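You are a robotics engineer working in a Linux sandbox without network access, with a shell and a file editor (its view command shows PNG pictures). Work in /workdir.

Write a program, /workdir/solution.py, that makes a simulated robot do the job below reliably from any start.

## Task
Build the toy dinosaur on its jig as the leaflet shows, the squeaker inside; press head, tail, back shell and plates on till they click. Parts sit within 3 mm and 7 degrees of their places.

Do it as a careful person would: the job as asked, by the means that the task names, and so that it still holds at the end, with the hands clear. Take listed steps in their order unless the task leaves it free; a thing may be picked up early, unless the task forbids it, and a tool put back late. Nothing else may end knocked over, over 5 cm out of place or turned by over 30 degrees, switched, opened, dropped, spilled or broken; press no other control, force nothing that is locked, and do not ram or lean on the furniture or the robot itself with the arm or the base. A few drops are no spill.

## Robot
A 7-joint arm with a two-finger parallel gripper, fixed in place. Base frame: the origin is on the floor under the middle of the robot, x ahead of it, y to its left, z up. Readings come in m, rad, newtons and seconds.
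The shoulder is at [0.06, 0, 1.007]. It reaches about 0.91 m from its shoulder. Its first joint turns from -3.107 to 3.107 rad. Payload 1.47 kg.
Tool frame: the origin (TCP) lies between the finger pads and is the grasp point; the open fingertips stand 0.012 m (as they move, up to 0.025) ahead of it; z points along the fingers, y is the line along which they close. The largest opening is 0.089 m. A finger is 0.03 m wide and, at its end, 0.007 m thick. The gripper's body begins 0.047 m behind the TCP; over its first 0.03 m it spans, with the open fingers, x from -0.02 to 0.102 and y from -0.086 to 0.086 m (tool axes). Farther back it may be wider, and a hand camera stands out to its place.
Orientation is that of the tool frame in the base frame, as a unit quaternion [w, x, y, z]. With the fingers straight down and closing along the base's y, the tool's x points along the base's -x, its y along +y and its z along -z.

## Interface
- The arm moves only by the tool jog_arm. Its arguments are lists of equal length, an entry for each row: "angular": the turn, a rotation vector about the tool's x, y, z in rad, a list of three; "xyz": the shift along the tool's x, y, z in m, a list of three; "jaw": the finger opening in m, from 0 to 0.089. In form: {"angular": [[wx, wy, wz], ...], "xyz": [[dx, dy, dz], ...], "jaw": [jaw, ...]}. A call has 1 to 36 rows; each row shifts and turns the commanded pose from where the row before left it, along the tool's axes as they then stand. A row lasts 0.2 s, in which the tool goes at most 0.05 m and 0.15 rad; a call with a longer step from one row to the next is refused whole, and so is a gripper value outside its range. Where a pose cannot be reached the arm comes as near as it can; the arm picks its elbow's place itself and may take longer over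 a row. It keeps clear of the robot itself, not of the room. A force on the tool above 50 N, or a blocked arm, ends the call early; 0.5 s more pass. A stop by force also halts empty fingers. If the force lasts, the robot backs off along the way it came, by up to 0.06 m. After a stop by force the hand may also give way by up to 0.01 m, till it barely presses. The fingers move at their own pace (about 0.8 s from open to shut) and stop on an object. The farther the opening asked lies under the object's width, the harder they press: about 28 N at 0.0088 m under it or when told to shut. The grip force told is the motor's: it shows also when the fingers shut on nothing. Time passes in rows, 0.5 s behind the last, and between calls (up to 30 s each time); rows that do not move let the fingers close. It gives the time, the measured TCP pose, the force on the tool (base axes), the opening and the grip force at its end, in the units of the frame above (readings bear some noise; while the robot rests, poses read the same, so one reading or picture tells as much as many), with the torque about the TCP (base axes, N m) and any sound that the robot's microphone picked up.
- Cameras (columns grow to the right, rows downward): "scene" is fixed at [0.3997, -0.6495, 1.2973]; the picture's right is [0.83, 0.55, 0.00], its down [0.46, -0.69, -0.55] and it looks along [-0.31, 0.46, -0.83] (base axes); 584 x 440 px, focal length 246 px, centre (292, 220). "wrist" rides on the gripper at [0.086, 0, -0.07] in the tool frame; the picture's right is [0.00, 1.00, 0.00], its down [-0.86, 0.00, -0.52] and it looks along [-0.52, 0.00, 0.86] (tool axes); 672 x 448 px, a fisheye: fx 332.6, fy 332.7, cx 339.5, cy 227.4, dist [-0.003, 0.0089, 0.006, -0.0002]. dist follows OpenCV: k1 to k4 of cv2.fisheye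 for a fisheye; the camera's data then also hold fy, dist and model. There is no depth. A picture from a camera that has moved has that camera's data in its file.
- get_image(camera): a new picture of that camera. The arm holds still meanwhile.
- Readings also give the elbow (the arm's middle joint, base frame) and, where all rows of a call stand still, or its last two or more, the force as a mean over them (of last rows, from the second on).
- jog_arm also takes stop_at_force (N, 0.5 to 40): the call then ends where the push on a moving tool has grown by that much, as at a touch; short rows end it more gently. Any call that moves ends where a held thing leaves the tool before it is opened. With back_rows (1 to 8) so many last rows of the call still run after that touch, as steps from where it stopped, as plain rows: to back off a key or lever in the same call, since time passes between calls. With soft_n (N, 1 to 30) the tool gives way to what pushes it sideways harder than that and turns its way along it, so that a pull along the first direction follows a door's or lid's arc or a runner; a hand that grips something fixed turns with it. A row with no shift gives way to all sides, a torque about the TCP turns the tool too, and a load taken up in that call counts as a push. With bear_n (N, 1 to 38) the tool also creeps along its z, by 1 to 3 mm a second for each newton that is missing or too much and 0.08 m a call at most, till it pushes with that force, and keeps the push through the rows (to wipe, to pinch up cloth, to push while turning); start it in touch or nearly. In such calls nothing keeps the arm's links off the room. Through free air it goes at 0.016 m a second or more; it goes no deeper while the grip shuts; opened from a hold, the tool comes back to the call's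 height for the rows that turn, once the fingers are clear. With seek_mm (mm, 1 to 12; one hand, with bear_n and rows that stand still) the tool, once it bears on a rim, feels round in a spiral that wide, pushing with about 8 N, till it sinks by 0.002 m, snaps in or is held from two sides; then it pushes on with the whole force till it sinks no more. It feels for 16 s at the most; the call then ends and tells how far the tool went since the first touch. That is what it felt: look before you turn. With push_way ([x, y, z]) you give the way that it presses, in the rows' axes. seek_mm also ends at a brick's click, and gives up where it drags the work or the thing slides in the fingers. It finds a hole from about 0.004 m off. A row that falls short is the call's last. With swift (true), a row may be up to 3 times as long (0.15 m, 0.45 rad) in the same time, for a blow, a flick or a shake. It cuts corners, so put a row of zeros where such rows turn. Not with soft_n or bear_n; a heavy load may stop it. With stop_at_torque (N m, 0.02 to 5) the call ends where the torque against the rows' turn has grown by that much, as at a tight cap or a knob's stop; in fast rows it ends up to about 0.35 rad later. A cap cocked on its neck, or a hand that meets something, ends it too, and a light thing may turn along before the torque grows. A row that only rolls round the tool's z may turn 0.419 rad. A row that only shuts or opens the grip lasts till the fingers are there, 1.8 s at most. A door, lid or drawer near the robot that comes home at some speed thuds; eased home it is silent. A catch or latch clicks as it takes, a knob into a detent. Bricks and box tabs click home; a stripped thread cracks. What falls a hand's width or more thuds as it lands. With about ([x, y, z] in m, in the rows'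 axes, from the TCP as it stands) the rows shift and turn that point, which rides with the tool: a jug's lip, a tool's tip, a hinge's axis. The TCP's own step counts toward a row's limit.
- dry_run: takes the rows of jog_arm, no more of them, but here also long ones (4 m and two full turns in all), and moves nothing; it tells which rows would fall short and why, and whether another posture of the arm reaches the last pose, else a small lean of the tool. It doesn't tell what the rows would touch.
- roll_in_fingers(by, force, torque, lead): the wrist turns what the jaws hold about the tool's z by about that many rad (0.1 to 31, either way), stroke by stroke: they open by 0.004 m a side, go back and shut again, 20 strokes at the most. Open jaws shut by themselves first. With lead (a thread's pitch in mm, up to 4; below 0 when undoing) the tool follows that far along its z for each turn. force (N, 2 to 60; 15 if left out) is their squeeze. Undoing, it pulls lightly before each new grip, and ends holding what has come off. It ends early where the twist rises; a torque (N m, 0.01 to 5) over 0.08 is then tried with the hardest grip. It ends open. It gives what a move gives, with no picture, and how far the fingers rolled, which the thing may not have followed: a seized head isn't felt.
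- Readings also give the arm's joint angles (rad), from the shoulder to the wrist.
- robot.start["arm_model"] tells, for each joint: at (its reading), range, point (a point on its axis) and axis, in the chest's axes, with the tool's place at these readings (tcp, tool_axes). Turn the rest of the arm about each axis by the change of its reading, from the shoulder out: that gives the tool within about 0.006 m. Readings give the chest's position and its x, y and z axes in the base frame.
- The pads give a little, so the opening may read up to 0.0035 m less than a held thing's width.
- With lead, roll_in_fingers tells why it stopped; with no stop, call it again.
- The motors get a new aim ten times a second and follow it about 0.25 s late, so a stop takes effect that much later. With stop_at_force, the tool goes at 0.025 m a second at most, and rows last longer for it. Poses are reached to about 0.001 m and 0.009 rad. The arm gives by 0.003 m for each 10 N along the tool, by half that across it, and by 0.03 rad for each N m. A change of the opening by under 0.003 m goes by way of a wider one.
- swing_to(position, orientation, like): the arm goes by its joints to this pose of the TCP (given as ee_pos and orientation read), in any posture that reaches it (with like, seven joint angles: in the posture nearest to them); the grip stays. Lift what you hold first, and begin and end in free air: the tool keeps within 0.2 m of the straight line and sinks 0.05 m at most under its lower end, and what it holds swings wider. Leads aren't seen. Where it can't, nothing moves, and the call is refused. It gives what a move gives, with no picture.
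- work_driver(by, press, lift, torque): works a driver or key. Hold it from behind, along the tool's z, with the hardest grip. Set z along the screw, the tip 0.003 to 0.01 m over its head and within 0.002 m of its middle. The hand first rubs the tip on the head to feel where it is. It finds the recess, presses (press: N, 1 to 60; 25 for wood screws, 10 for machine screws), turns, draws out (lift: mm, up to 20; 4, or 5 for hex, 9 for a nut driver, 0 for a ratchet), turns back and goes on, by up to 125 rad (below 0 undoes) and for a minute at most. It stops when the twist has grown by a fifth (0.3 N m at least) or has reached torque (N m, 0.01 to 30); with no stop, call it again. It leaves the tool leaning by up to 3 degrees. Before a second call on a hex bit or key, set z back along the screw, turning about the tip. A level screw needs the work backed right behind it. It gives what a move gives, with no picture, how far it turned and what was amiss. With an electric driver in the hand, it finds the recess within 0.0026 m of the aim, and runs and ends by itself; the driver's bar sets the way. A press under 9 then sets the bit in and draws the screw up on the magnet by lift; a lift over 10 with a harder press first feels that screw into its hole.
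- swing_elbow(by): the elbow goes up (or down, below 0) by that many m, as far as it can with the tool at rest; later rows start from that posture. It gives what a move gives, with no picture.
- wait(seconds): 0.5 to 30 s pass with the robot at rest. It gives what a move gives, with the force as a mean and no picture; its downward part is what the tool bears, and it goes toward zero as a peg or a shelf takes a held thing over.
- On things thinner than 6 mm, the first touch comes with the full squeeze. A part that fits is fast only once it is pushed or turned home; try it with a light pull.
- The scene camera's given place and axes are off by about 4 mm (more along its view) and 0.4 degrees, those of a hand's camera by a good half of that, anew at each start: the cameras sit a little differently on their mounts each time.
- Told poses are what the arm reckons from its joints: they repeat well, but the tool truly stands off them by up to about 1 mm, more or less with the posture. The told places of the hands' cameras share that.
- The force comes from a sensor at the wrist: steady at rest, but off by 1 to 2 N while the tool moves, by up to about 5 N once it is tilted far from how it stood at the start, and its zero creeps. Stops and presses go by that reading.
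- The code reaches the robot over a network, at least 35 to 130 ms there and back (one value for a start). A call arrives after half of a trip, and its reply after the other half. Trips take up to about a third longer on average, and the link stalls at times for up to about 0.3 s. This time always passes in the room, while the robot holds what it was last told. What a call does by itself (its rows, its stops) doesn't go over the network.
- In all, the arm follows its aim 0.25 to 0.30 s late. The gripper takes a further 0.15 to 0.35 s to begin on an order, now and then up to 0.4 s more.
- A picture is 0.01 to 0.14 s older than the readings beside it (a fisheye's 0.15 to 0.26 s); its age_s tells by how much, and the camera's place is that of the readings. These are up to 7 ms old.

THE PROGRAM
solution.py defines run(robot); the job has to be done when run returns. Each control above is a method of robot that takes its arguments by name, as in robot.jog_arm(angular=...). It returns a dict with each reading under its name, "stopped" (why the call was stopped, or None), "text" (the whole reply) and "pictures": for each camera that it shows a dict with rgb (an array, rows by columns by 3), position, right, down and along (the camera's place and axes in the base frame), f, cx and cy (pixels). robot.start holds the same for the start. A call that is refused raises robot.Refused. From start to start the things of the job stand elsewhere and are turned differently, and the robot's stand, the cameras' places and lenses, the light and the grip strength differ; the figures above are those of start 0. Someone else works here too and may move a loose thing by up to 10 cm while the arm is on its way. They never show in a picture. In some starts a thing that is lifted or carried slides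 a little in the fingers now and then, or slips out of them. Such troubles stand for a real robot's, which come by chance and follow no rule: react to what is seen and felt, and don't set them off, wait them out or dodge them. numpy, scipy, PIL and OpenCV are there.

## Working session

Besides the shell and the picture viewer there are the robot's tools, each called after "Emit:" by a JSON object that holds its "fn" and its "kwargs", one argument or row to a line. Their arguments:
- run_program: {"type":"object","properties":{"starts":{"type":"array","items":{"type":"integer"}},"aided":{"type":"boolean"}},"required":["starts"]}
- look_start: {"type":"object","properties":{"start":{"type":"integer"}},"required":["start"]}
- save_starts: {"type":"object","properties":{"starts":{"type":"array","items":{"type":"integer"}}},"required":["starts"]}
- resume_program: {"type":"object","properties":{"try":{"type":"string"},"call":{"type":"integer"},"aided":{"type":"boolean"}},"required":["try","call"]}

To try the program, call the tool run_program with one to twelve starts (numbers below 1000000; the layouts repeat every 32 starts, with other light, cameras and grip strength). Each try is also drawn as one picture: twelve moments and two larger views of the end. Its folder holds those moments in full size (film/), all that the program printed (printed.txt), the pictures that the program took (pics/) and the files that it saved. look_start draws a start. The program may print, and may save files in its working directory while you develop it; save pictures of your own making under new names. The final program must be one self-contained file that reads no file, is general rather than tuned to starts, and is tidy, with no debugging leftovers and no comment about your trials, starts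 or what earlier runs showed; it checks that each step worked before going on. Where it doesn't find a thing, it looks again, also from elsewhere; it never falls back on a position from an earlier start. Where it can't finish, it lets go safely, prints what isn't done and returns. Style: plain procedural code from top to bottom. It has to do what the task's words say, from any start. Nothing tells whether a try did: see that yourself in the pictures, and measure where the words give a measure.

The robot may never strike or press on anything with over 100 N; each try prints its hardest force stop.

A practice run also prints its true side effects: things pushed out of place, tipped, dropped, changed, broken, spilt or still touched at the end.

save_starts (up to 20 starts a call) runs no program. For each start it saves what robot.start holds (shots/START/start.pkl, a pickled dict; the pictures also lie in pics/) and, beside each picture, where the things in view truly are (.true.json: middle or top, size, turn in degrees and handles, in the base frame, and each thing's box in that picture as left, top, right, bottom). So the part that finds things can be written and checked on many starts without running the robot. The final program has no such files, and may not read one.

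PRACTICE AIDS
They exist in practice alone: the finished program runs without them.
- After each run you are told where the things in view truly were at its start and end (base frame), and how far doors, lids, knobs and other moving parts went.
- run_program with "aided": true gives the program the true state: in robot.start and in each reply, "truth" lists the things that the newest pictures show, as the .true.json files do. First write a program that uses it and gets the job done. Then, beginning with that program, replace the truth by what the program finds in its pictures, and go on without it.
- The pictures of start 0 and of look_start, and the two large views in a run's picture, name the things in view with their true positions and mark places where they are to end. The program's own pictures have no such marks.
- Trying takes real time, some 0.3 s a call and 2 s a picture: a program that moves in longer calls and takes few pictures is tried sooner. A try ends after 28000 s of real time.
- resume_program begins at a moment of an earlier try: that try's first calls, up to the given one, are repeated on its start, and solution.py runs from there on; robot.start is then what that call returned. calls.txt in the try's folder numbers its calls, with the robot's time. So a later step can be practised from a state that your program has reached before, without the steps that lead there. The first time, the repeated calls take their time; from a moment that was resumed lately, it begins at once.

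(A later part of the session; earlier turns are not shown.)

```bash
cd /workdir && cat src/h_parts.py src/i_plan.py
```

```text
# ---------------------------------------------------------------- finding the loose parts

def draw(mask, outlines, value):
    for outline in outlines:
        cv2.fillConvexPoly(mask, cv2.convexHull(np.round(16 * outline).astype(np.int32)), value, cv2.LINE_8, 4)
    return mask


def without(view, group, colour):
    """The view with those pixels left out in which these things hide the table or show this colour."""
    outlines = []
    for thing in group:
        if thing["kind"] == "leaflet":
            outlines.append(carry(thing["T"], thing["shape"]["skin"]))
        elif thing["shape"]["colour"] == colour:
            outlines += [carry(thing["T"], slab) for slab in thing["shape"]["slabs"]]
        elif colour == "red" and thing["kind"] in ("jig", "belly"):
            outlines.append(carry(thing["T"], oval(7, 7, MARKS[thing["kind"]][0][2], MARKS[thing["kind"]][0][0]) * MM))
    covered = draw(np.zeros(view["open"].shape, np.uint8), [pixels(view, outline) for outline in outlines], 1)
    return dict(view, open=view["open"] * (1 - cv2.dilate(covered, np.ones((5, 5)))))


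def patch_round(views, colour, spot, reach, cell):
    """One colour of each view, laid onto a level square round a spot."""
    grid = map_points(cell, 2 * int(reach / cell), spot[:2], spot[2])
    layers, shown = seen_from_above(views, [view["maps"][colour] for view in views], grid)
    return {"corner": grid[0, 0], "cell": cell, "layers": layers, "counted": 0.2 + 0.8 * shown,
            "eyes": [camera_of(view)[:3, 3] for view in views]}


def overlap(shape, T, patch, search):
    """How well a shape's silhouettes match a patch (0 to 1) after the best level shift, and the shifted pose."""
    corner, cell = patch["corner"], patch["cell"]
    steps, rim, both, either = int(search / cell), int(0.005 / cell), 0, 1e-6
    slabs = [carry(T, slab) for slab in shape["slabs"]]
    for eye, layer, counted in zip(patch["eyes"], patch["layers"], patch["counted"]):
        outlines = [((eye + (slab - eye) * (corner[2] - eye[2]) / (slab[:, 2:] - eye[2]) - corner) / cell)[:, 1::-1] for slab in slabs]
        low, high = np.vstack(outlines).min(0).astype(int) - rim, np.vstack(outlines).max(0).astype(int) + rim + 2
        if low.min() < steps or high.max() + steps > len(layer):
            continue
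        inside = draw(np.zeros((high - low)[::-1], np.float32), [outline - low for outline in outlines], 1)
        inside = (inside + cv2.erode(inside, cv2.getStructuringElement(cv2.MORPH_CROSS, (3, 3)))) / 2
        around = cv2.dilate(inside, np.ones((2 * rim + 1,) * 2)) - inside
        window = np.s_[low[1] - steps:high[1] + steps, low[0] - steps:high[0] + steps]
        both = both + cv2.matchTemplate(layer[window], inside, cv2.TM_CCORR)
        either = either + cv2.matchTemplate(counted[window], inside, cv2.TM_CCORR) + cv2.matchTemplate(layer[window], around, cv2.TM_CCORR)
    scores = np.zeros((2 * steps + 1,) * 2) + both / either
    best = np.unravel_index(scores.argmax(), scores.shape)
    return scores[best], shifted(T, np.append(np.subtract(best, steps) * cell, 0))


def resting(shape, R, spot, floor):
    """The pose of a part that is turned by R, has its middle over a spot and touches a floor."""
    return pose(np.append((spot - R @ shape["middle"])[:2], floor - np.min(shape["skin"] @ R[2])), R)


def ways_to_lie(kind, odd):
    """The rotations in which a part commonly rests or, with odd, those in which it rests after a fall."""
    if kind in ROUND:
        ways = [(46, 0, 360, 30)] if odd else [(0, 0, 1, 1), (17, 0, 360, 45), (90, 0, 180, 15)]
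    elif kind in PLATES:
        ways = ([(0, 111, 360, 15), (45, 0, 360, 20), (125, 0, 360, 20)] if odd else
                [(0, 0, 180, 15), (90, 0, 360, 15), (0, 76.5, 360, 15)])
    else:
        yaws = 360 if kind in ("head", "tail") else 180
        ways = [(180, 0, yaws, 10), (90, 0, 360, 10), (-90, 0, yaws, 10)] if odd else [(0, 0, yaws, 10)]
    return [[turn(UP * np.radians(yaw)) @ turn(np.radians([roll, pitch, 0])) for yaw in range(0, yaws, step)]
            for roll, pitch, yaws, step in ways]


def floors_near(spot):
    """The heights on which a part near this spot may stand; a plate also stands in the slots of the board's rail."""
    around = floor_under(spot + np.array([(x, y, 0) for x in (-0.015, 0, 0.015) for y in (-0.015, 0, 0.015)]))
    slots = [thing["T"][2, 3] + 8 * MM for thing in things("board") if around.max() > thing["T"][2, 3] + 17 * MM]
    return np.unique(np.round(np.append(around, slots), 3))


def guesses(kinds, views, spot, cell):
    """The part that best explains the colour at a spot, for each kind and way of lying, the likeliest first."""
    found = []
    for odd in (False, True):
        for kind in kinds:
            shape = state["shapes"][kind]
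            search = 0.7 * shape["radius"]
            patch = patch_round(views, shape["colour"], spot, 2 * shape["radius"] + search + 0.02, max(cell, shape["radius"] / 40))
            for rotations in ways_to_lie(kind, odd):
                for floor in floors_near(spot):
                    score, T = max((overlap(shape, resting(shape, R, spot, floor), patch, search) for R in rotations), key=lambda match: match[0])
                    found.append(new_thing(kind, T, score + SIZE_BONUS.get(kind, 0) * ramp(score, 0.2, 0.5) - 0.05 * odd))
        found.sort(key=lambda thing: -thing["quality"])
        if found[0]["quality"] > 0.68:
            break
    return found


def fit_part(guess, views, screens):
    """Fits a guessed part to the edges, as resting flat unless a leaning pose fits clearly better."""
    kind, shape, T = guess["kind"], guess["shape"], guess["T"]
    widths, swing = (5, 3, 2, 1.5, 1, 1), 0.005 / shape["radius"]
    motion, flat = fit([(shape, T)], views, [0.003, 0.003, 0.0006, 1e-4, 1e-4, swing], widths=widths, screens=screens)
    free_motion, free = fit([(shape, T)], views, [0.003, 0.003, 0.004, swing, swing, swing], widths=widths, screens=screens)
    if free > flat + 0.05 or 0.1 < lean(T) < 1.5:
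        motion, flat = free_motion, free
    patch = patch_round(views, shape["colour"], carry(motion @ T, shape["middle"]), 2 * shape["radius"] + 0.02, max(0.0006, shape["radius"] / 60))
    return new_thing(kind, motion @ T, (flat + overlap(shape, motion @ T, patch, 0)[0]) / 2)


def recognise(kinds, views, spot, closely):
    """The part at a spot. Seen closely, it is fitted to its edges and told from its look-alikes."""
    found = guesses(kinds, views, spot, 0.0008 if closely else 0.0012)
    likeness = {thing["kind"]: thing["quality"] for thing in found[::-1]}
    if not closely or found[0]["quality"] < 0.35:
        return dict(found[0], likeness=likeness)
    screens = members(things("board", "tray") + toy())
    fitted = sorted((fit_part(guess, views, screens) for guess in found[:6] if guess["quality"] > found[0]["quality"] - 0.15),
                    key=lambda thing: -thing["quality"])
    best = fitted[0]
    best["sure"] = best["quality"] > 0.6 and all(other["quality"] < best["quality"] - 0.04 for other in fitted if other["kind"] != best["kind"])
    if best["kind"] in MARKS:
        T, vote = right_way_round(best["kind"], best["T"], views)
        best = dict(best if T is best["T"] else fit_part(dict(best, T=T), views, screens), sure=best["sure"] and vote > 0.4)
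    return dict(best, likeness=likeness, views=views)


def in_sight(point, view):
    """Whether a view shows a point, with neither the hand, the leaflet nor the toy in the way."""
    eye = camera_of(view)[:3, 3]
    return (sample(view["open"], pixels(view, point[None]))[0] > 0.99
            and not any(hidden(point[None], eye, carry(thing["T"], thing["shape"]["triangles"]))[0] for thing in things("leaflet") + toy()))


def find_parts(views, middle, reach, closely):
    """Brings what is known of the loose parts round a point up to date with these views. Returns the parts seen."""
    grid = map_points(0.003, 2 * int(reach / 0.003), middle[:2])
    spots, seen = grid.reshape(-1, 3), []
    spots[:, 2] = floor_under(spots) + 0.012
    region = on_table(grid, 0.01) & (np.linalg.norm(grid[..., :2] - middle[:2], axis=2) < reach)
    for colour, kinds in sorted(PARTS_BY_COLOUR.items()):
        old = loose(*kinds)
        left, new = [without(view, things(but=old), colour) for view in views], []
        layers, shown = seen_from_above(left, [view["maps"][colour] for view in left], grid)
        heat = cv2.GaussianBlur(layers.sum(0) / np.maximum(shown.sum(0), min(len(views), 2)), (0, 0), 4 if colour == "cream" else 1) * region
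        for _ in range(16 if any(place["part"] is None and place["kind"] in kinds for place in state["places"]) else 0):
            spot = spots[heat.argmax()]
            if heat.max() < (0.2 if colour in ("red", "black") else 0.3):
                break
            showing = [view for view in left if sample(view["open"], pixels(view, spot[None]))[0] > 0.99] or left
            part = recognise(kinds, sorted(showing, key=lambda view: np.linalg.norm(camera_of(view)[:3, 3] - spot))[:4], spot, closely)
            heat[np.linalg.norm(grid - spot, axis=2) < (0.05 if colour == "cream" else 0.014)] = 0
            if part["quality"] > (0.45 if closely else 0.3) and on_table(middle_of(part), 0):
                new.append(part)
                left = [without(view, [part], colour) for view in left]
                heat[cKDTree(carry(part["T"], part["shape"]["skin"])[:, :2]).query(grid[..., :2], distance_upper_bound=0.012)[0] < 1] = 0
        for thing in old:
            place = middle_of(thing)
            same = [part for part in new if np.linalg.norm(place - middle_of(part)) < 0.5 * thing["shape"]["radius"] + 0.005]
            if same or np.linalg.norm((place - middle)[:2]) < reach - 0.01 and sum(in_sight(place, view) for view in views) > 1:
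                state["things"] = things(but=[thing])
            for part in same:
                part.update({key: thing[key] for key in ("looks", "laid", "failures")})
        state["things"] += new
        seen += new
    return seen


def inspect(point, colour, reach=0.07):
    """Looks at a place from close by, from more sides while the part of this colour that is nearest to it is in doubt."""
    set_jaw(WIDE_OPEN)
    views, part = [], None
    for count in range(4):
        ends = None if part is None or part["kind"] not in ROUND or lean(part["T"]) < 1 else np.arctan2(*part["T"][1::-1, 2]) + np.pi * count
        view = look_at(point, views if ends is None else (), distance=0.13 + reach, azimuth=ends)
        views += [view] if view else []
        if count and views:
            seen = [thing for thing in find_parts(views, point, reach, True) if thing["shape"]["colour"] == colour]
            part = min(seen, key=lambda thing: np.linalg.norm(middle_of(thing) - point), default=None)
            if part is None and count > 1 or part and part["sure"] and len(views) > 1:
                break
            point = point if part is None else middle_of(part)
    if part:
        part["looks"] += 1
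    state["last_seen"] = part
    return part


# ---------------------------------------------------------------- choosing a grip that suits both ends of a move

def clears_own_part(shape, grip):
    """Whether a held part touches the hand with the pads alone."""
    distances = box_distances(carry(grip["in_hand"], shape["skin"][::2]), hand_boxes(grip["width"] + 3 * MM))
    return distances[0].min() > 0 and distances[1:].min() > 2 * MM


def grips_for(kind):
    """All ways to hold a part, the best first. Each gives the part's pose in the tool's frame."""
    found = []
    for cost, spin, roll, x, z, width, depths in GRIPS[kind]:
        for flip in (0,) if kind in ROUND + TWO_WAY and not roll else (0, 180):
            for tilt in range(-90, 91, 15):
                axes = Rotation.from_euler("XZY", [roll, spin + flip, tilt], degrees=True).as_matrix() @ downward(0)
                for rank, depth in enumerate(depths):
                    for side in (0, 3, -3, 5.5, -5.5, 8, -8, 10, -10, 12, -12):
                        pinch = np.array([side * MM, 0, tip_reach(width * MM) - depth * MM])
                        found.append({"in_hand": pose(pinch - axes.T @ [x * MM, 0, z * MM], axes.T), "width": width * MM, "pinch": pinch,
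                                      "style": cost, "cost": cost + 0.7 * (tilt / 45) ** 2 + 0.5 * rank + 1.5 * (side / 12) ** 2})
    return sorted(found, key=lambda grip: grip["cost"])


def alike_poses(kind, T):
    """The poses in which a part is the same as in this one."""
    if kind in ROUND and lean(T) > 0.05:
        T = pose(T[:3, 3], np.column_stack([np.cross(unit(np.cross(UP, T[:3, 2])), T[:3, 2]), unit(np.cross(UP, T[:3, 2])), T[:3, 2]]))
    count = 24 if kind in ROUND else 2 if kind in TWO_WAY else 1
    return [T @ flat_pose(0, 0, 0, 2 * np.pi * k / count) for k in range(count)]


def site(point, but=()):
    """What the hand and the arm have to keep clear of when they work at a point."""
    return {"cloud": surroundings(point, but), "sky": skyline(but), "low_sky": skyline(but, least=0.015)}


def stance(T, width, margins, least, where, load, dearest):
    """The best way for the arm to come straight down to a tool pose, with the widest opening that has room there."""
    slant = np.arccos(-T[2, 2].clip(-1, 1))
    options = sorted(postures(T), key=posture_cost) if slant < 1.6 and dearest > 0 and floor_room(T, width) > least else []
    if not options or 0.8 * slant ** 2 + posture_cost(options[0]) > dearest:
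        return None
    shut, rooms = clearance(T, width, where["cloud"]), []
    for margin, cost in margins if shut > least else ():
        room = min(clearance(shifted(T, lift * UP), width + 2 * margin, where["cloud"]) for lift in (0, 0.012, 0.035))
        if room > least:
            rooms.append((cost + 3 * ramp(-min(room, shut), -least - 0.004, -least) ** 2, margin))
        if room > least + 0.004:
            break
    for posture in options if rooms else ():
        cost, margin = min(rooms)
        arm = arm_cloud(T, posture["elbow"], posture["wrist"])
        lift = 0.003 - headroom(where["sky"], np.vstack([hand_cloud(width + 2 * margin), load]), T, posture["elbow"], posture["wrist"])
        if lift < 0.18 and np.all(arm[:, 2] > where["low_sky"][map_cells(arm)]):
            above = nearest_posture(shifted(T, lift * UP), posture["joints"])
            if above and np.abs(above["joints"] - posture["joints"]).max() < 0.5 + 3 * lift:
                cost += 0.8 * slant ** 2 + max(posture_cost(posture), posture_cost(above)) + 5 * max(0, lift - 0.08)
                return {"tool": T, "above": shifted(T, lift * UP), "joints": above["joints"], "opening": width + 2 * margin, "cost": cost}
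    return None


def best_stance(tools, joints, dearest, *details):
    best = None
    for T in sorted(tools, key=lambda T: abs(wrap(heading(T) - bearing(T[:3, 3])))):
        found = stance(T, *details, dearest)
        if found and found["cost"] + 0.05 * np.abs(found["joints"] - joints).max() < dearest:
            best = dict(found, cost=found["cost"] + 0.05 * np.abs(found["joints"] - joints).max())
            dearest = best["cost"] - 0.15
            if dearest < 0.05:
                break
    return best


def plan_pick(part, grip, where, dearest):
    """The best stance for picking a part up. A standing plate also turns into line between pads that come askew."""
    margins, best = ((7 * MM, 0), (4.5 * MM, 0.5), (3 * MM, 1.5)), None
    askew = [(0, [(0, 0, 0)])]
    if part["kind"] in PLATES and grip["style"] == 0 and lean(part["T"]) < 0.2 and floor_under(part["T"][None, :3, 3])[0] < part["T"][2, 3] + 5 * MM:
        askew += [(2.5, [(0, 0, 0.25), (0, 0, -0.25)]), (5, [(roll, 0, yaw) for roll in (0.2, -0.2) for yaw in (0.25, -0.25)])]
    pinch = pose(carry(inverse(grip["in_hand"]), grip["pinch"]))
    for cost, turns in askew:
        tools = [T @ pinch @ pose(R=turn(by)) @ inverse(grip["in_hand"] @ pinch) for T in alike_poses(part["kind"], part["T"]) for by in turns]
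        found = best_stance(tools, state["joints"], dearest - cost, grip["width"], margins[:1] if cost else margins, 0.8 * MM, where, np.zeros((0, 3)))
        if found:
            dearest = found["cost"] + cost
            best = dict(found, cost=dearest)
    return best


def plan_place(part, grip, goals, where, joints, dearest):
    """The best stance for setting a part that is held so at one of the goals."""
    load, best = carry(grip["in_hand"], part["shape"]["skin"][::4]), None
    in_socket = goals[0][2, 3] > state["table_height"] + 5 * MM and lean(goals[0]) < 0.2
    for high, cost in LET_GO[part["kind"]] if in_socket and part["kind"] in LET_GO else ((0, 0),):
        tools = [shifted(T, UP * high * MM) @ inverse(grip["in_hand"]) for goal in goals for T in alike_poses(part["kind"], goal)]
        found = best_stance(tools, joints, dearest - cost, grip["width"], ((4 * MM, 0), (2 * MM, 0.3)), -0.3 * MM, where, load)
        if found:
            dearest = found["cost"] + cost
            best = dict(found, cost=dearest, goal=shifted(found["tool"] @ grip["in_hand"], -UP * high * MM))
    return best


def plan_move(part, goals, dearest, picks, styles=np.inf):
    """The cheapest grip with which the part can be both picked up and set at one of the goals; None if there is none.

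    picks keeps the stances for picking the part up from one call to the next.
    """
    source, target, best = site(middle_of(part), [part]), site(goals[0][:3, 3], [part]), None
    for number, grip in enumerate(grips_for(part["kind"])):
        left = dearest - grip["cost"]
        if left < 0.3:
            break
        if grip["style"] <= styles:
            if number not in picks:
                picks[number] = clears_own_part(part["shape"], grip) and plan_pick(part, grip, source, 12)
            pick = picks[number]
            place = pick and plan_place(part, grip, goals, target, pick["joints"], left - pick["cost"])
            if place:
                dearest = grip["cost"] + pick["cost"] + place["cost"]
                best = {"grip": grip, "pick": pick, "place": place, "cost": dearest}
    return best


def free_spot(part):
    """A place on the table in easy reach, with room round it, to set a part down."""
    free = (skyline([part], least=0.015) < state["table_height"] + 0.016).astype(np.uint8)
    grid = map_points(z=state["table_height"])
    room = cv2.distanceTransform(free * on_table(grid).astype(np.uint8), cv2.DIST_L2, 5) * CELL - part["shape"]["radius"]
    out = np.linalg.norm((grid - state["shoulder"])[..., :2], axis=2)
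    liking = np.minimum(room, 0.09) - 0.3 * np.abs(out - 0.45) - 0.03 * np.linalg.norm(grid - middle_of(part), axis=2)
    return grid.reshape(-1, 3)[liking.argmax()]


def stopovers(part):
    """Places where a part can be put down and gripped anew: what is then left to pay, the poses, and what bears it."""
    kind, shape, spot = part["kind"], part["shape"], free_spot(part)
    yaws = [0] if kind in ROUND else bearing(spot) + np.radians(np.arange(0, 180 if kind in TWO_WAY else 360, 30))
    found = [(7 if kind in PLATES else 3, [resting(shape, turn(UP * yaw), spot, spot[2]) for yaw in yaws], [])]
    for board in things("board") if kind in PLATES else ():
        for slot in (board["T"] @ pose(np.array([x, RAIL_Y, 8]) * MM) for fits, x, _ in RAIL_SLOTS if fits == kind):
            taken = any(np.linalg.norm((middle_of(other) - slot[:3, 3])[:2]) < 0.015 for other in things(*PLATES))
            if not taken and np.linalg.norm((slot[:3, 3] - state["shoulder"])[:2]) < 0.71:
                found.insert(0, (4, [slot], [board]))
    if kind in ROUND + PLATES and not part["laid"]:
        lying = [turn(UP * (bearing(spot) - np.pi / 2 + aside)) @ turn([np.pi / 2, 0, 0]) for aside in (0, -0.6, 0.6)]
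        found.append((7 if kind in ROUND else 12, [resting(shape, R, spot, spot[2]) for R in lying], []))
    return found


def plan_step(part, goals):
    """The next move for a part: straight to a goal or, where that is too hard, to a stopover."""
    picks = {}
    best = plan_move(part, goals, 16, picks, styles=3)
    for left, poses, bearers in stopovers(part) if not best or best["cost"] > 4 else ():
        move = plan_move(part, poses, (best["cost"] if best else 30) - left, picks)
        if move:
            best = dict(move, cost=move["cost"] + left, bearers=bearers)
    return best


def plan_press(part):
    """A stance for pressing on a part's top with the shut fingertips."""
    top, where = part["T"] @ pose(UP * SOCKETS[part["kind"]][2] * MM), site(middle_of(part), [part])
    for tilt in (0, 0.3):
        for side in (0, 5, -5, 9, -9):
            tip = np.array([side * MM, 3 * MM * (part["kind"] in PLATES), tip_reach(0) - abs(tilt) * (15 - side) * MM])
            turns = [turn(UP * (heading(top) + yaw)) @ turn([0, -tilt, 0]) @ downward(0) for yaw in np.radians(np.arange(0, 360, 30))]
            found = best_stance([pose(top[:3, 3] - R @ tip, R) for R in turns], state["joints"], 2.5, 0, ((0, 0),), 0, where, np.zeros((0, 3)))
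            if found:
                return found
    return None
```

```bash
cd /workdir && cat src/j_handle.py src/z_run.py
```

```text
# ---------------------------------------------------------------- handling a part

def holding():
    return state["gap"] > 3 * MM


def clicked():
    return "snap" in state["sounds"].rpartition("pop")[2]


def has_stayed(part):
    """Whether a last picture from above still shows the part where it was seen; its pose is refined by that."""
    view, screens, doubt = take_view(), members(things("board", "tray") + toy()), [0.001] * 3 + [0.02] * 3
    shown = contour(part["shape"], part["T"], view, screens)["length"] > 40
    if shown and part["failures"] < 2 and fit(members([part]), [view], doubt, screens=screens)[1] < 0.4:
        return False
    part["T"] = fit(members([part]), part["views"] + [view], doubt, widths=(2, 1.5, 1, 1), screens=screens)[0] @ part["T"]
    return True


def come_down(tool, opening):
    """Lowers the open fingers round a part; for a grip near the floor they feel for that. Returns the pose reached."""
    slide(shifted(tool, UP * (state["tool"][2, 3] - tool[2, 3])))
    room = floor_room(tool, opening)
    if slide(shifted(tool, UP * 4 * MM), stride=0.005, stop_at_force=5)["stopped"]:
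        return None
    if room < 2.5 * MM and push_down(6 * MM + room, 3):
        error = floor_room(state["tool"], opening)
        if error > 3 * MM:
            return None
        tool = shifted(tool, UP * error)
        slide(tool, rest=1)
    elif slide(tool, stride=0.002, rest=1, stop_at_force=4)["stopped"] and state["tool"][2, 3] > tool[2, 3] + 2.5 * MM:
        return None
    return tool


def pick_up(part, grip, pick):
    """Grips a part and lifts it. Tells whether the hand holds it."""
    set_jaw(pick["opening"])
    before = middle_of(part)
    if not travel(pick["above"], pick["joints"]) or not has_stayed(part):
        return False
    tool = come_down(shifted(pick["tool"], middle_of(part) - before), pick["opening"])
    if tool is not None:
        set_jaw(0)
        if abs(state["gap"] - grip["width"]) < 2.5 * MM:
            aside = (carry(inverse(state["tool"]) @ tool, grip["pinch"]) - grip["pinch"]) * [1, 0, 1]
            state["held"], part["in_hand"], part["pinch"] = part, shifted(grip["in_hand"], aside), grip["pinch"]
        else:
            set_jaw(max(pick["opening"], state["gap"] + 6 * MM))
    slide(shifted(state["tool"], UP * 0.02), stride=0.008)
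    slide(shifted(state["tool"], UP * (pick["above"][2, 3] - state["tool"][2, 3])))
    return state["held"] is not None and holding()


def measure_in_hand(part, view, screens):
    """Finds the held part between the fingers, also where it has slid or swung."""
    T, across, pinch = state["tool"] @ part["in_hand"], state["tool"][:3, 1], carry(state["tool"], part["pinch"])
    level = unit(np.cross(UP, across))
    axes = np.column_stack([level, across, np.cross(level, across)])
    down, best = axes[:, 2] * -np.sign(axes[2, 2]), (0.3, T)
    rounds = ([(0, slid, 0) for slid in (0, 3, 6, 9, 12)],
              [(0, slid, 0) for slid in (-4, -8)] + [(aside, slid, 0) for aside in (-8, -4, 4, 8) for slid in (0, 4, 8)],
              [(0, slid, swung) for slid in (0, 5, 10) for swung in (-0.45, -0.3, -0.15, 0.15, 0.3, 0.45)])
    for guessed in rounds:
        for aside, slid, swung in guessed:
            start = pose(pinch + (aside * level + slid * down) * MM, turn(swung * across)) @ pose(-pinch) @ T
            moved = bool(aside or slid or swung)
            doubt = [0.0008 + 0.001 * bool(aside or swung), 0.0004, 0.001 + 0.001 * moved, 0.008, 0.015 + 0.04 * moved, 0.015]
            motion, quality = fit([(part["shape"], start)], [view], doubt, axes, (5, 3, 2, 1.5, 1, 1), screens)
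            best = max(best, (quality - 0.12 * moved - 0.05 * bool(aside or swung), motion @ start), key=lambda found: found[0])
        if best[0] > 0.48:
            break
    part["in_hand"] = inverse(state["tool"]) @ best[1]
    return best[0]


def move_with(group, motion):
    for thing in group:
        thing["T"] = motion @ thing["T"]


def refit(bearers, views, screens):
    """Fits what a part is to be set on, and carries the correction over to all that is joined to it."""
    group = bearers if bearers[0]["kind"] == "board" else toy()
    others = members(thing for thing in group if not any(thing is bearer for bearer in bearers))
    for widths, doubt in (((5, 3, 2, 1.5, 1, 1), 0.002), ((16, 11, 7, 5, 3, 2, 1.5, 1, 1), 0.008)):
        motion, quality = fit(members(bearers), views, [doubt, doubt, 0.0006, 0.001, 0.001, 8 * doubt], widths=widths, screens=others + screens)
        if quality > 0.5:
            move_with(group, motion)
            return motion
    return None


def aim(part, goal, bearers):
    """Measures the held part and its goal in one picture. Returns the goal; None if it isn't there."""
    view = take_view()
    if not holding():
        return None
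    measure_in_hand(part, view, members(bearers))
    motion = refit(bearers, [view], [(part["shape"], state["tool"] @ part["in_hand"])]) if bearers else np.eye(4)
    return None if motion is None else motion @ goal


def short_of(part, goal):
    """How far the held part is above its goal."""
    return (state["tool"] @ part["in_hand"])[2, 3] - goal[2, 3]


def hover(part, goal, height, aside=(0, 0)):
    """Holds the part over its goal, or a little aside: along and across the camera's line (mm)."""
    across = unit(state["tool"][:3, 1] * [1, 1, 0])
    slide(shifted(goal, UP * height + (aside[0] * np.cross(across, UP) + aside[1] * across) * MM) @ inverse(part["in_hand"]), stride=0.008, rest=1)


def set_in(part, goal, bearers):
    """Lowers the held part into its socket, feeling round where it meets the rim. Returns its pose there, or None."""
    entry, inside = np.array(SOCKETS[part["kind"]][:2]) * MM
    clicks = part["kind"] in CLICKING and bearers[0]["kind"] != "board"
    slide(shifted(state["tool"], -UP * (short_of(part, goal) - entry - 6 * MM)), stride=0.005, stop_at_force=4)
    for number, aside in enumerate(FEELERS):
        if number in (0, 1, 5):
            hover(part, goal, entry + 6 * MM)
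            goal = aim(part, goal, bearers)
            if goal is None:
                return None
        hover(part, goal, entry + 4 * MM, aside)
        state["sounds"] = ""
        for force in (3, 5, 8):
            touched = push_down(short_of(part, goal) + 5 * MM, force)
            short = short_of(part, goal)
            if not touched or not holding():
                return None
            if clicked() or short < 1.2 * MM and not clicks or force > 3 and (short > inside or part["kind"] in ("head", "tail")):
                break
        if clicked() or short < inside:
            return goal
        slide(shifted(state["tool"], UP * (entry + 4 * MM - short)), stride=0.004)
    return None


def let_go(part, T, opening):
    """Opens the fingers and draws the hand up, out of reach of the part."""
    set_jaw(max(opening, state["gap"] + 4.5 * MM))
    state["held"], part["T"], part["sure"], part["views"] = None, T, False, []
    slide(shifted(state["tool"], UP * 0.02), stride=0.008)
    rise()


def deliver(part, place, bearers):
    """Carries the held part to where it goes, sets it there and lets go. Tells whether all that went well."""
    if not travel(place["above"], place["joints"]):
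        return False
    goal = aim(part, place["goal"], bearers)
    if goal is None:
        return False
    hover(part, goal, short_of(part, goal))
    if bearers:
        goal = set_in(part, goal, bearers)
    else:
        slide(shifted(state["tool"], -UP * (short_of(part, goal) - 12 * MM)), stride=0.005, stop_at_force=4)
        push_down(short_of(part, goal) + 10 * MM, 2.5)
    if goal is None or not holding():
        return False
    let_go(part, goal, place["opening"])
    return True


def give_up(part):
    """Frees the hand after a move that went wrong: it sets the part down, or notes where the part fell."""
    rise()
    if holding():
        measure_in_hand(part, take_view(), [])
        spot, R = free_spot(part), (state["tool"] @ part["in_hand"])[:3, :3]
        goals = [resting(part["shape"], turn(UP * yaw) @ R, spot, spot[2]) for yaw in np.radians(np.arange(0, 360, 30))]
        grip = {"in_hand": part["in_hand"], "width": state["gap"]}
        for high in (0, 0.01, 0.03):
            place = holding() and plan_place(part, grip, [shifted(goal, UP * high) for goal in goals], site(spot, [part]), state["joints"], 20)
            if place and deliver(part, place, []):
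                return
    if state["held"] is not None:
        part["T"] = state["tool"] @ part["in_hand"]
        state.update(held=None, things=things(but=[part]), lost_at=np.append(middle_of(part)[:2], state["table_height"] + 0.015))
        note(state["robot"].wait(seconds=2))


def press(part, clicks):
    """Presses a part home with the shut fingertips, harder each time, till it clicks."""
    stance = plan_press(part)
    set_jaw(0)
    if stance and travel(stance["above"], stance["joints"]):
        state["sounds"] = ""
        slide(shifted(stance["tool"], UP * 12 * MM), stride=0.005, stop_at_force=4)
        for force in (3, 6, 9, 12, 16)[:2 if not clicks else 3 if part["kind"] in PLATES else 5]:
            if not push_down(state["tool"][2, 3] - stance["tool"][2, 3] + 9 * MM, force) or clicked():
                break
        rise()


# ---------------------------------------------------------------- the job

def set_up(robot):
    note(robot.start)
    picture = robot.start["pictures"]["wrist"]
    state.update(robot=robot, jaw=WIDE_OPEN, mount_fix=np.eye(4), mat=mat_colour(picture["rgb"]), calibrated=False,
                 shapes=build_shapes(), things=[], held=None, last_seen=None, lost_at=None,
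                 arm={name: np.array(value) for name, value in robot.start["arm_model"].items()},
                 chest=np.array(robot.start["chest position"]), mount=inverse(state["tool"]) @ told_camera(picture))
    state["shoulder"] = state["chest"] + state["arm"]["point"][0]
    state["table_height"] = state["shoulder"][2] - SHOULDER_HEIGHT
    state["places"] = [{"step": step, "kind": kind, "on": bearer, "offset": flat_pose(x * MM, y * MM, z * MM, np.radians(yaw)),
                        "part": None, "clicked": False, "failures": 0} for step, kind, bearer, x, y, z, yaw in PLACES]


def survey():
    """Finds the table, what stands on it and which way the jig points, and corrects the camera on the jig."""
    for _ in range(3):
        views = overview()
        find_big_things(views)
        near = []
        for tilts in ((0,), (0,), (0,), (0.6, -0.4, 0.35)) if things("jig") else ():
            near += filter(None, [look_at(things("jig")[0]["T"][:3, 3], near, 0.22, tilts)])
        if len(near) > 1 and calibrate(near):
            for view in views + near:
                view["open"] = open_pixels(view)
            jig = things("jig")[0]
            jig["T"] = right_way_round("jig", jig["T"], near)[0]
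            for thing in things("tray", "board", "leaflet"):
                thing["T"] = fit_flat(thing["kind"], thing["T"], views)[0]
            find_parts(views, state["table"][:3, 3], 0.72, False)
            return True
        state["mount_fix"] = np.eye(4)
    return False


def searches(colour):
    """Ever wider ways to look for a part that isn't where it was; each turn of the loop does one."""
    if state["lost_at"] is not None:
        point, state["lost_at"] = state["lost_at"], None
        yield inspect(point, colour, 0.16)
    set_jaw(WIDE_OPEN)
    yield find_parts(overview(), state["table"][:3, 3], 0.72, False)
    depth, width = state["table_size"] - 0.13
    for x in np.linspace(-depth, depth, 3):
        for y in np.linspace(-width, width, 5):
            yield inspect(carry(state["table"], [x, y, 0.015]), colour, 0.17)


def find(kind):
    """A loose part of this kind, just seen from close by; None if there is none to be found."""
    colour = state["shapes"][kind]["colour"]
    wider = searches(colour)
    for _ in range(60):
        likely = [thing for thing in loose(*PARTS_BY_COLOUR[colour])
                  if thing["kind"] == kind and (thing["views"] or thing["looks"] < 6) or not thing["sure"] and thing["looks"] == 0]
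        if not likely:
            if next(wider, False) is False:
                break
            continue
        part = max(likely, key=lambda thing: thing["likeness"].get(kind, 0) + 0.3 * (thing["kind"] == kind) + 0.2 * thing["sure"]
                   - 0.25 * thing["failures"] + 0.1 * (thing is state["last_seen"]))
        if part is state["last_seen"] and part["kind"] == kind:
            return part
        point, known = middle_of(part), part["quality"] > 0.55
        part["views"] = []
        seen = inspect(point, colour)
        if seen is None or np.linalg.norm(middle_of(seen) - point) > 0.03:
            part["looks"] += 3
            state["lost_at"] = point if known else state["lost_at"]
    return None


def bearers_of(place):
    """What a place is on, with the parts already built beside it."""
    beside = [other["part"] for other in state["places"] if other["on"] == place["on"] and other["part"] and other is not place]
    return [thing for thing in toy() if thing["kind"] == place["on"]] + beside


def goal_of(place):
    return bearers_of(place)[0]["T"] @ place["offset"]


def views_of(point):
    set_jaw(WIDE_OPEN)
    views = []
    for _ in range(2):
        views += filter(None, [look_at(point, views, 0.18)])
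    return views


def sits(place, views):
    """How a part sits: "home", "near" its place, or "away"."""
    part, goal = place["part"], goal_of(place)
    screens, swing, found = members(thing for thing in toy() if thing is not part), 0.002 / part["shape"]["radius"], []
    for high in (0, 3, 7):
        start = shifted(goal, UP * high * MM)
        motion, quality = fit([(part["shape"], start)], views, [0.002] * 3 + [swing] * 3, widths=(5, 3, 2, 1.5, 1, 1), screens=screens)
        found.append((quality - 0.005 * high, motion @ start))
    quality, T = max(found, key=lambda match: match[0])
    off = np.linalg.norm(carry(T, part["shape"]["middle"]) - carry(goal, part["shape"]["middle"]))
    askew = lean(inverse(goal) @ T) if part["kind"] in ROUND else np.linalg.norm(turn_vector(inverse(goal) @ T))
    if quality < 0.45 or off > 9 * MM or askew > 0.35:
        return "away"
    part["T"] = flat_pose(*T[:3, 3], heading(T))
    return "home" if off < 2.3 * MM and askew < 0.09 else "near"


def check(place):
    """Looks at a part in its place and presses it where it isn't home. One that is elsewhere counts as loose again."""
    part = place["part"]
    for presses in range(3):
        views = views_of(middle_of(part))
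        refit(bearers_of(place), views, members([part]))
        verdict = sits(place, views)
        if verdict == "home" or verdict == "away" and presses:
            break
        if verdict == "near" and presses < 2:
            press(part, part["kind"] in CLICKING)
            place["clicked"] = clicked()
    if verdict != "home":
        place.update(part=None, clicked=False, failures=place["failures"] + 1)
        part.update(built=False, looks=0)
        state["lost_at"] = middle_of(part)


def fill(places):
    """Makes one move toward filling one of these places, which all take the same kind of part."""
    part = find(places[0]["kind"])
    plan = part and plan_step(part, [goal_of(place) for place in places])
    state["last_seen"] = None
    if not plan:
        places[0]["failures"] += 1 if part else MOST_FAILURES
        if part:
            part["failures"] += 1
        return
    place = min(places, key=lambda place: np.linalg.norm(goal_of(place)[:3, 3] - plan["place"]["goal"][:3, 3]))
    if not (pick_up(part, plan["grip"], plan["pick"]) and deliver(part, plan["place"], plan.get("bearers", bearers_of(place)))):
        place["failures"] += 1
        part["failures"] += 1
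        if state["held"]:
            give_up(part)
    elif "bearers" in plan:
        place["failures"] += 0.5
        part.update(laid=lean(part["T"]) > 1, failures=-1, looks=0)
    else:
        place["part"], part["built"] = part, True
        if part["kind"] in CLICKING and not clicked():
            press(part, True)
        place["clicked"] = clicked()
        check(place)


def review(places):
    """Looks once more at the parts of a step, since setting one may have disturbed another."""
    views = views_of(np.mean([middle_of(place["part"]) for place in places], 0))
    refit(bearers_of(places[0])[:1], views, [])
    for place in places:
        if sits(place, views) != "home":
            check(place)


def build(places):
    """Fills the places of one step. Tells whether all of them are filled."""
    for _ in range(3):
        while empty := [place for place in places if place["part"] is None and place["failures"] < MOST_FAILURES]:
            fill([place for place in empty if place is empty[0] or place["kind"] == "leg"])
        if any(place["part"] is None for place in places):
            return False
        if len(places) > 1:
            review(places)
        if all(place["part"] for place in places):
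            return True
    return False


def run(robot):
    set_up(robot)
    if not survey():
        print("Not done: the jig was not found.")
        return
    for step in range(PLACES[-1][0] + 1):
        if not build([place for place in state["places"] if place["step"] == step]):
            break
    set_jaw(WIDE_OPEN)
    travel(*overlook(bearing(state["tool"][:3, 3]), 0.5))
    missing = [place["kind"] for place in state["places"] if place["part"] is None]
    silent = [place["kind"] for place in state["places"] if place["part"] and place["kind"] in CLICKING and not place["clicked"]]
    if missing:
        print("Not done, not in place:", ", ".join(missing))
    if silent:
        print("In place, but no click was heard:", ", ".join(silent))
    if not missing and not silent:
        print("The dinosaur is built.")
```

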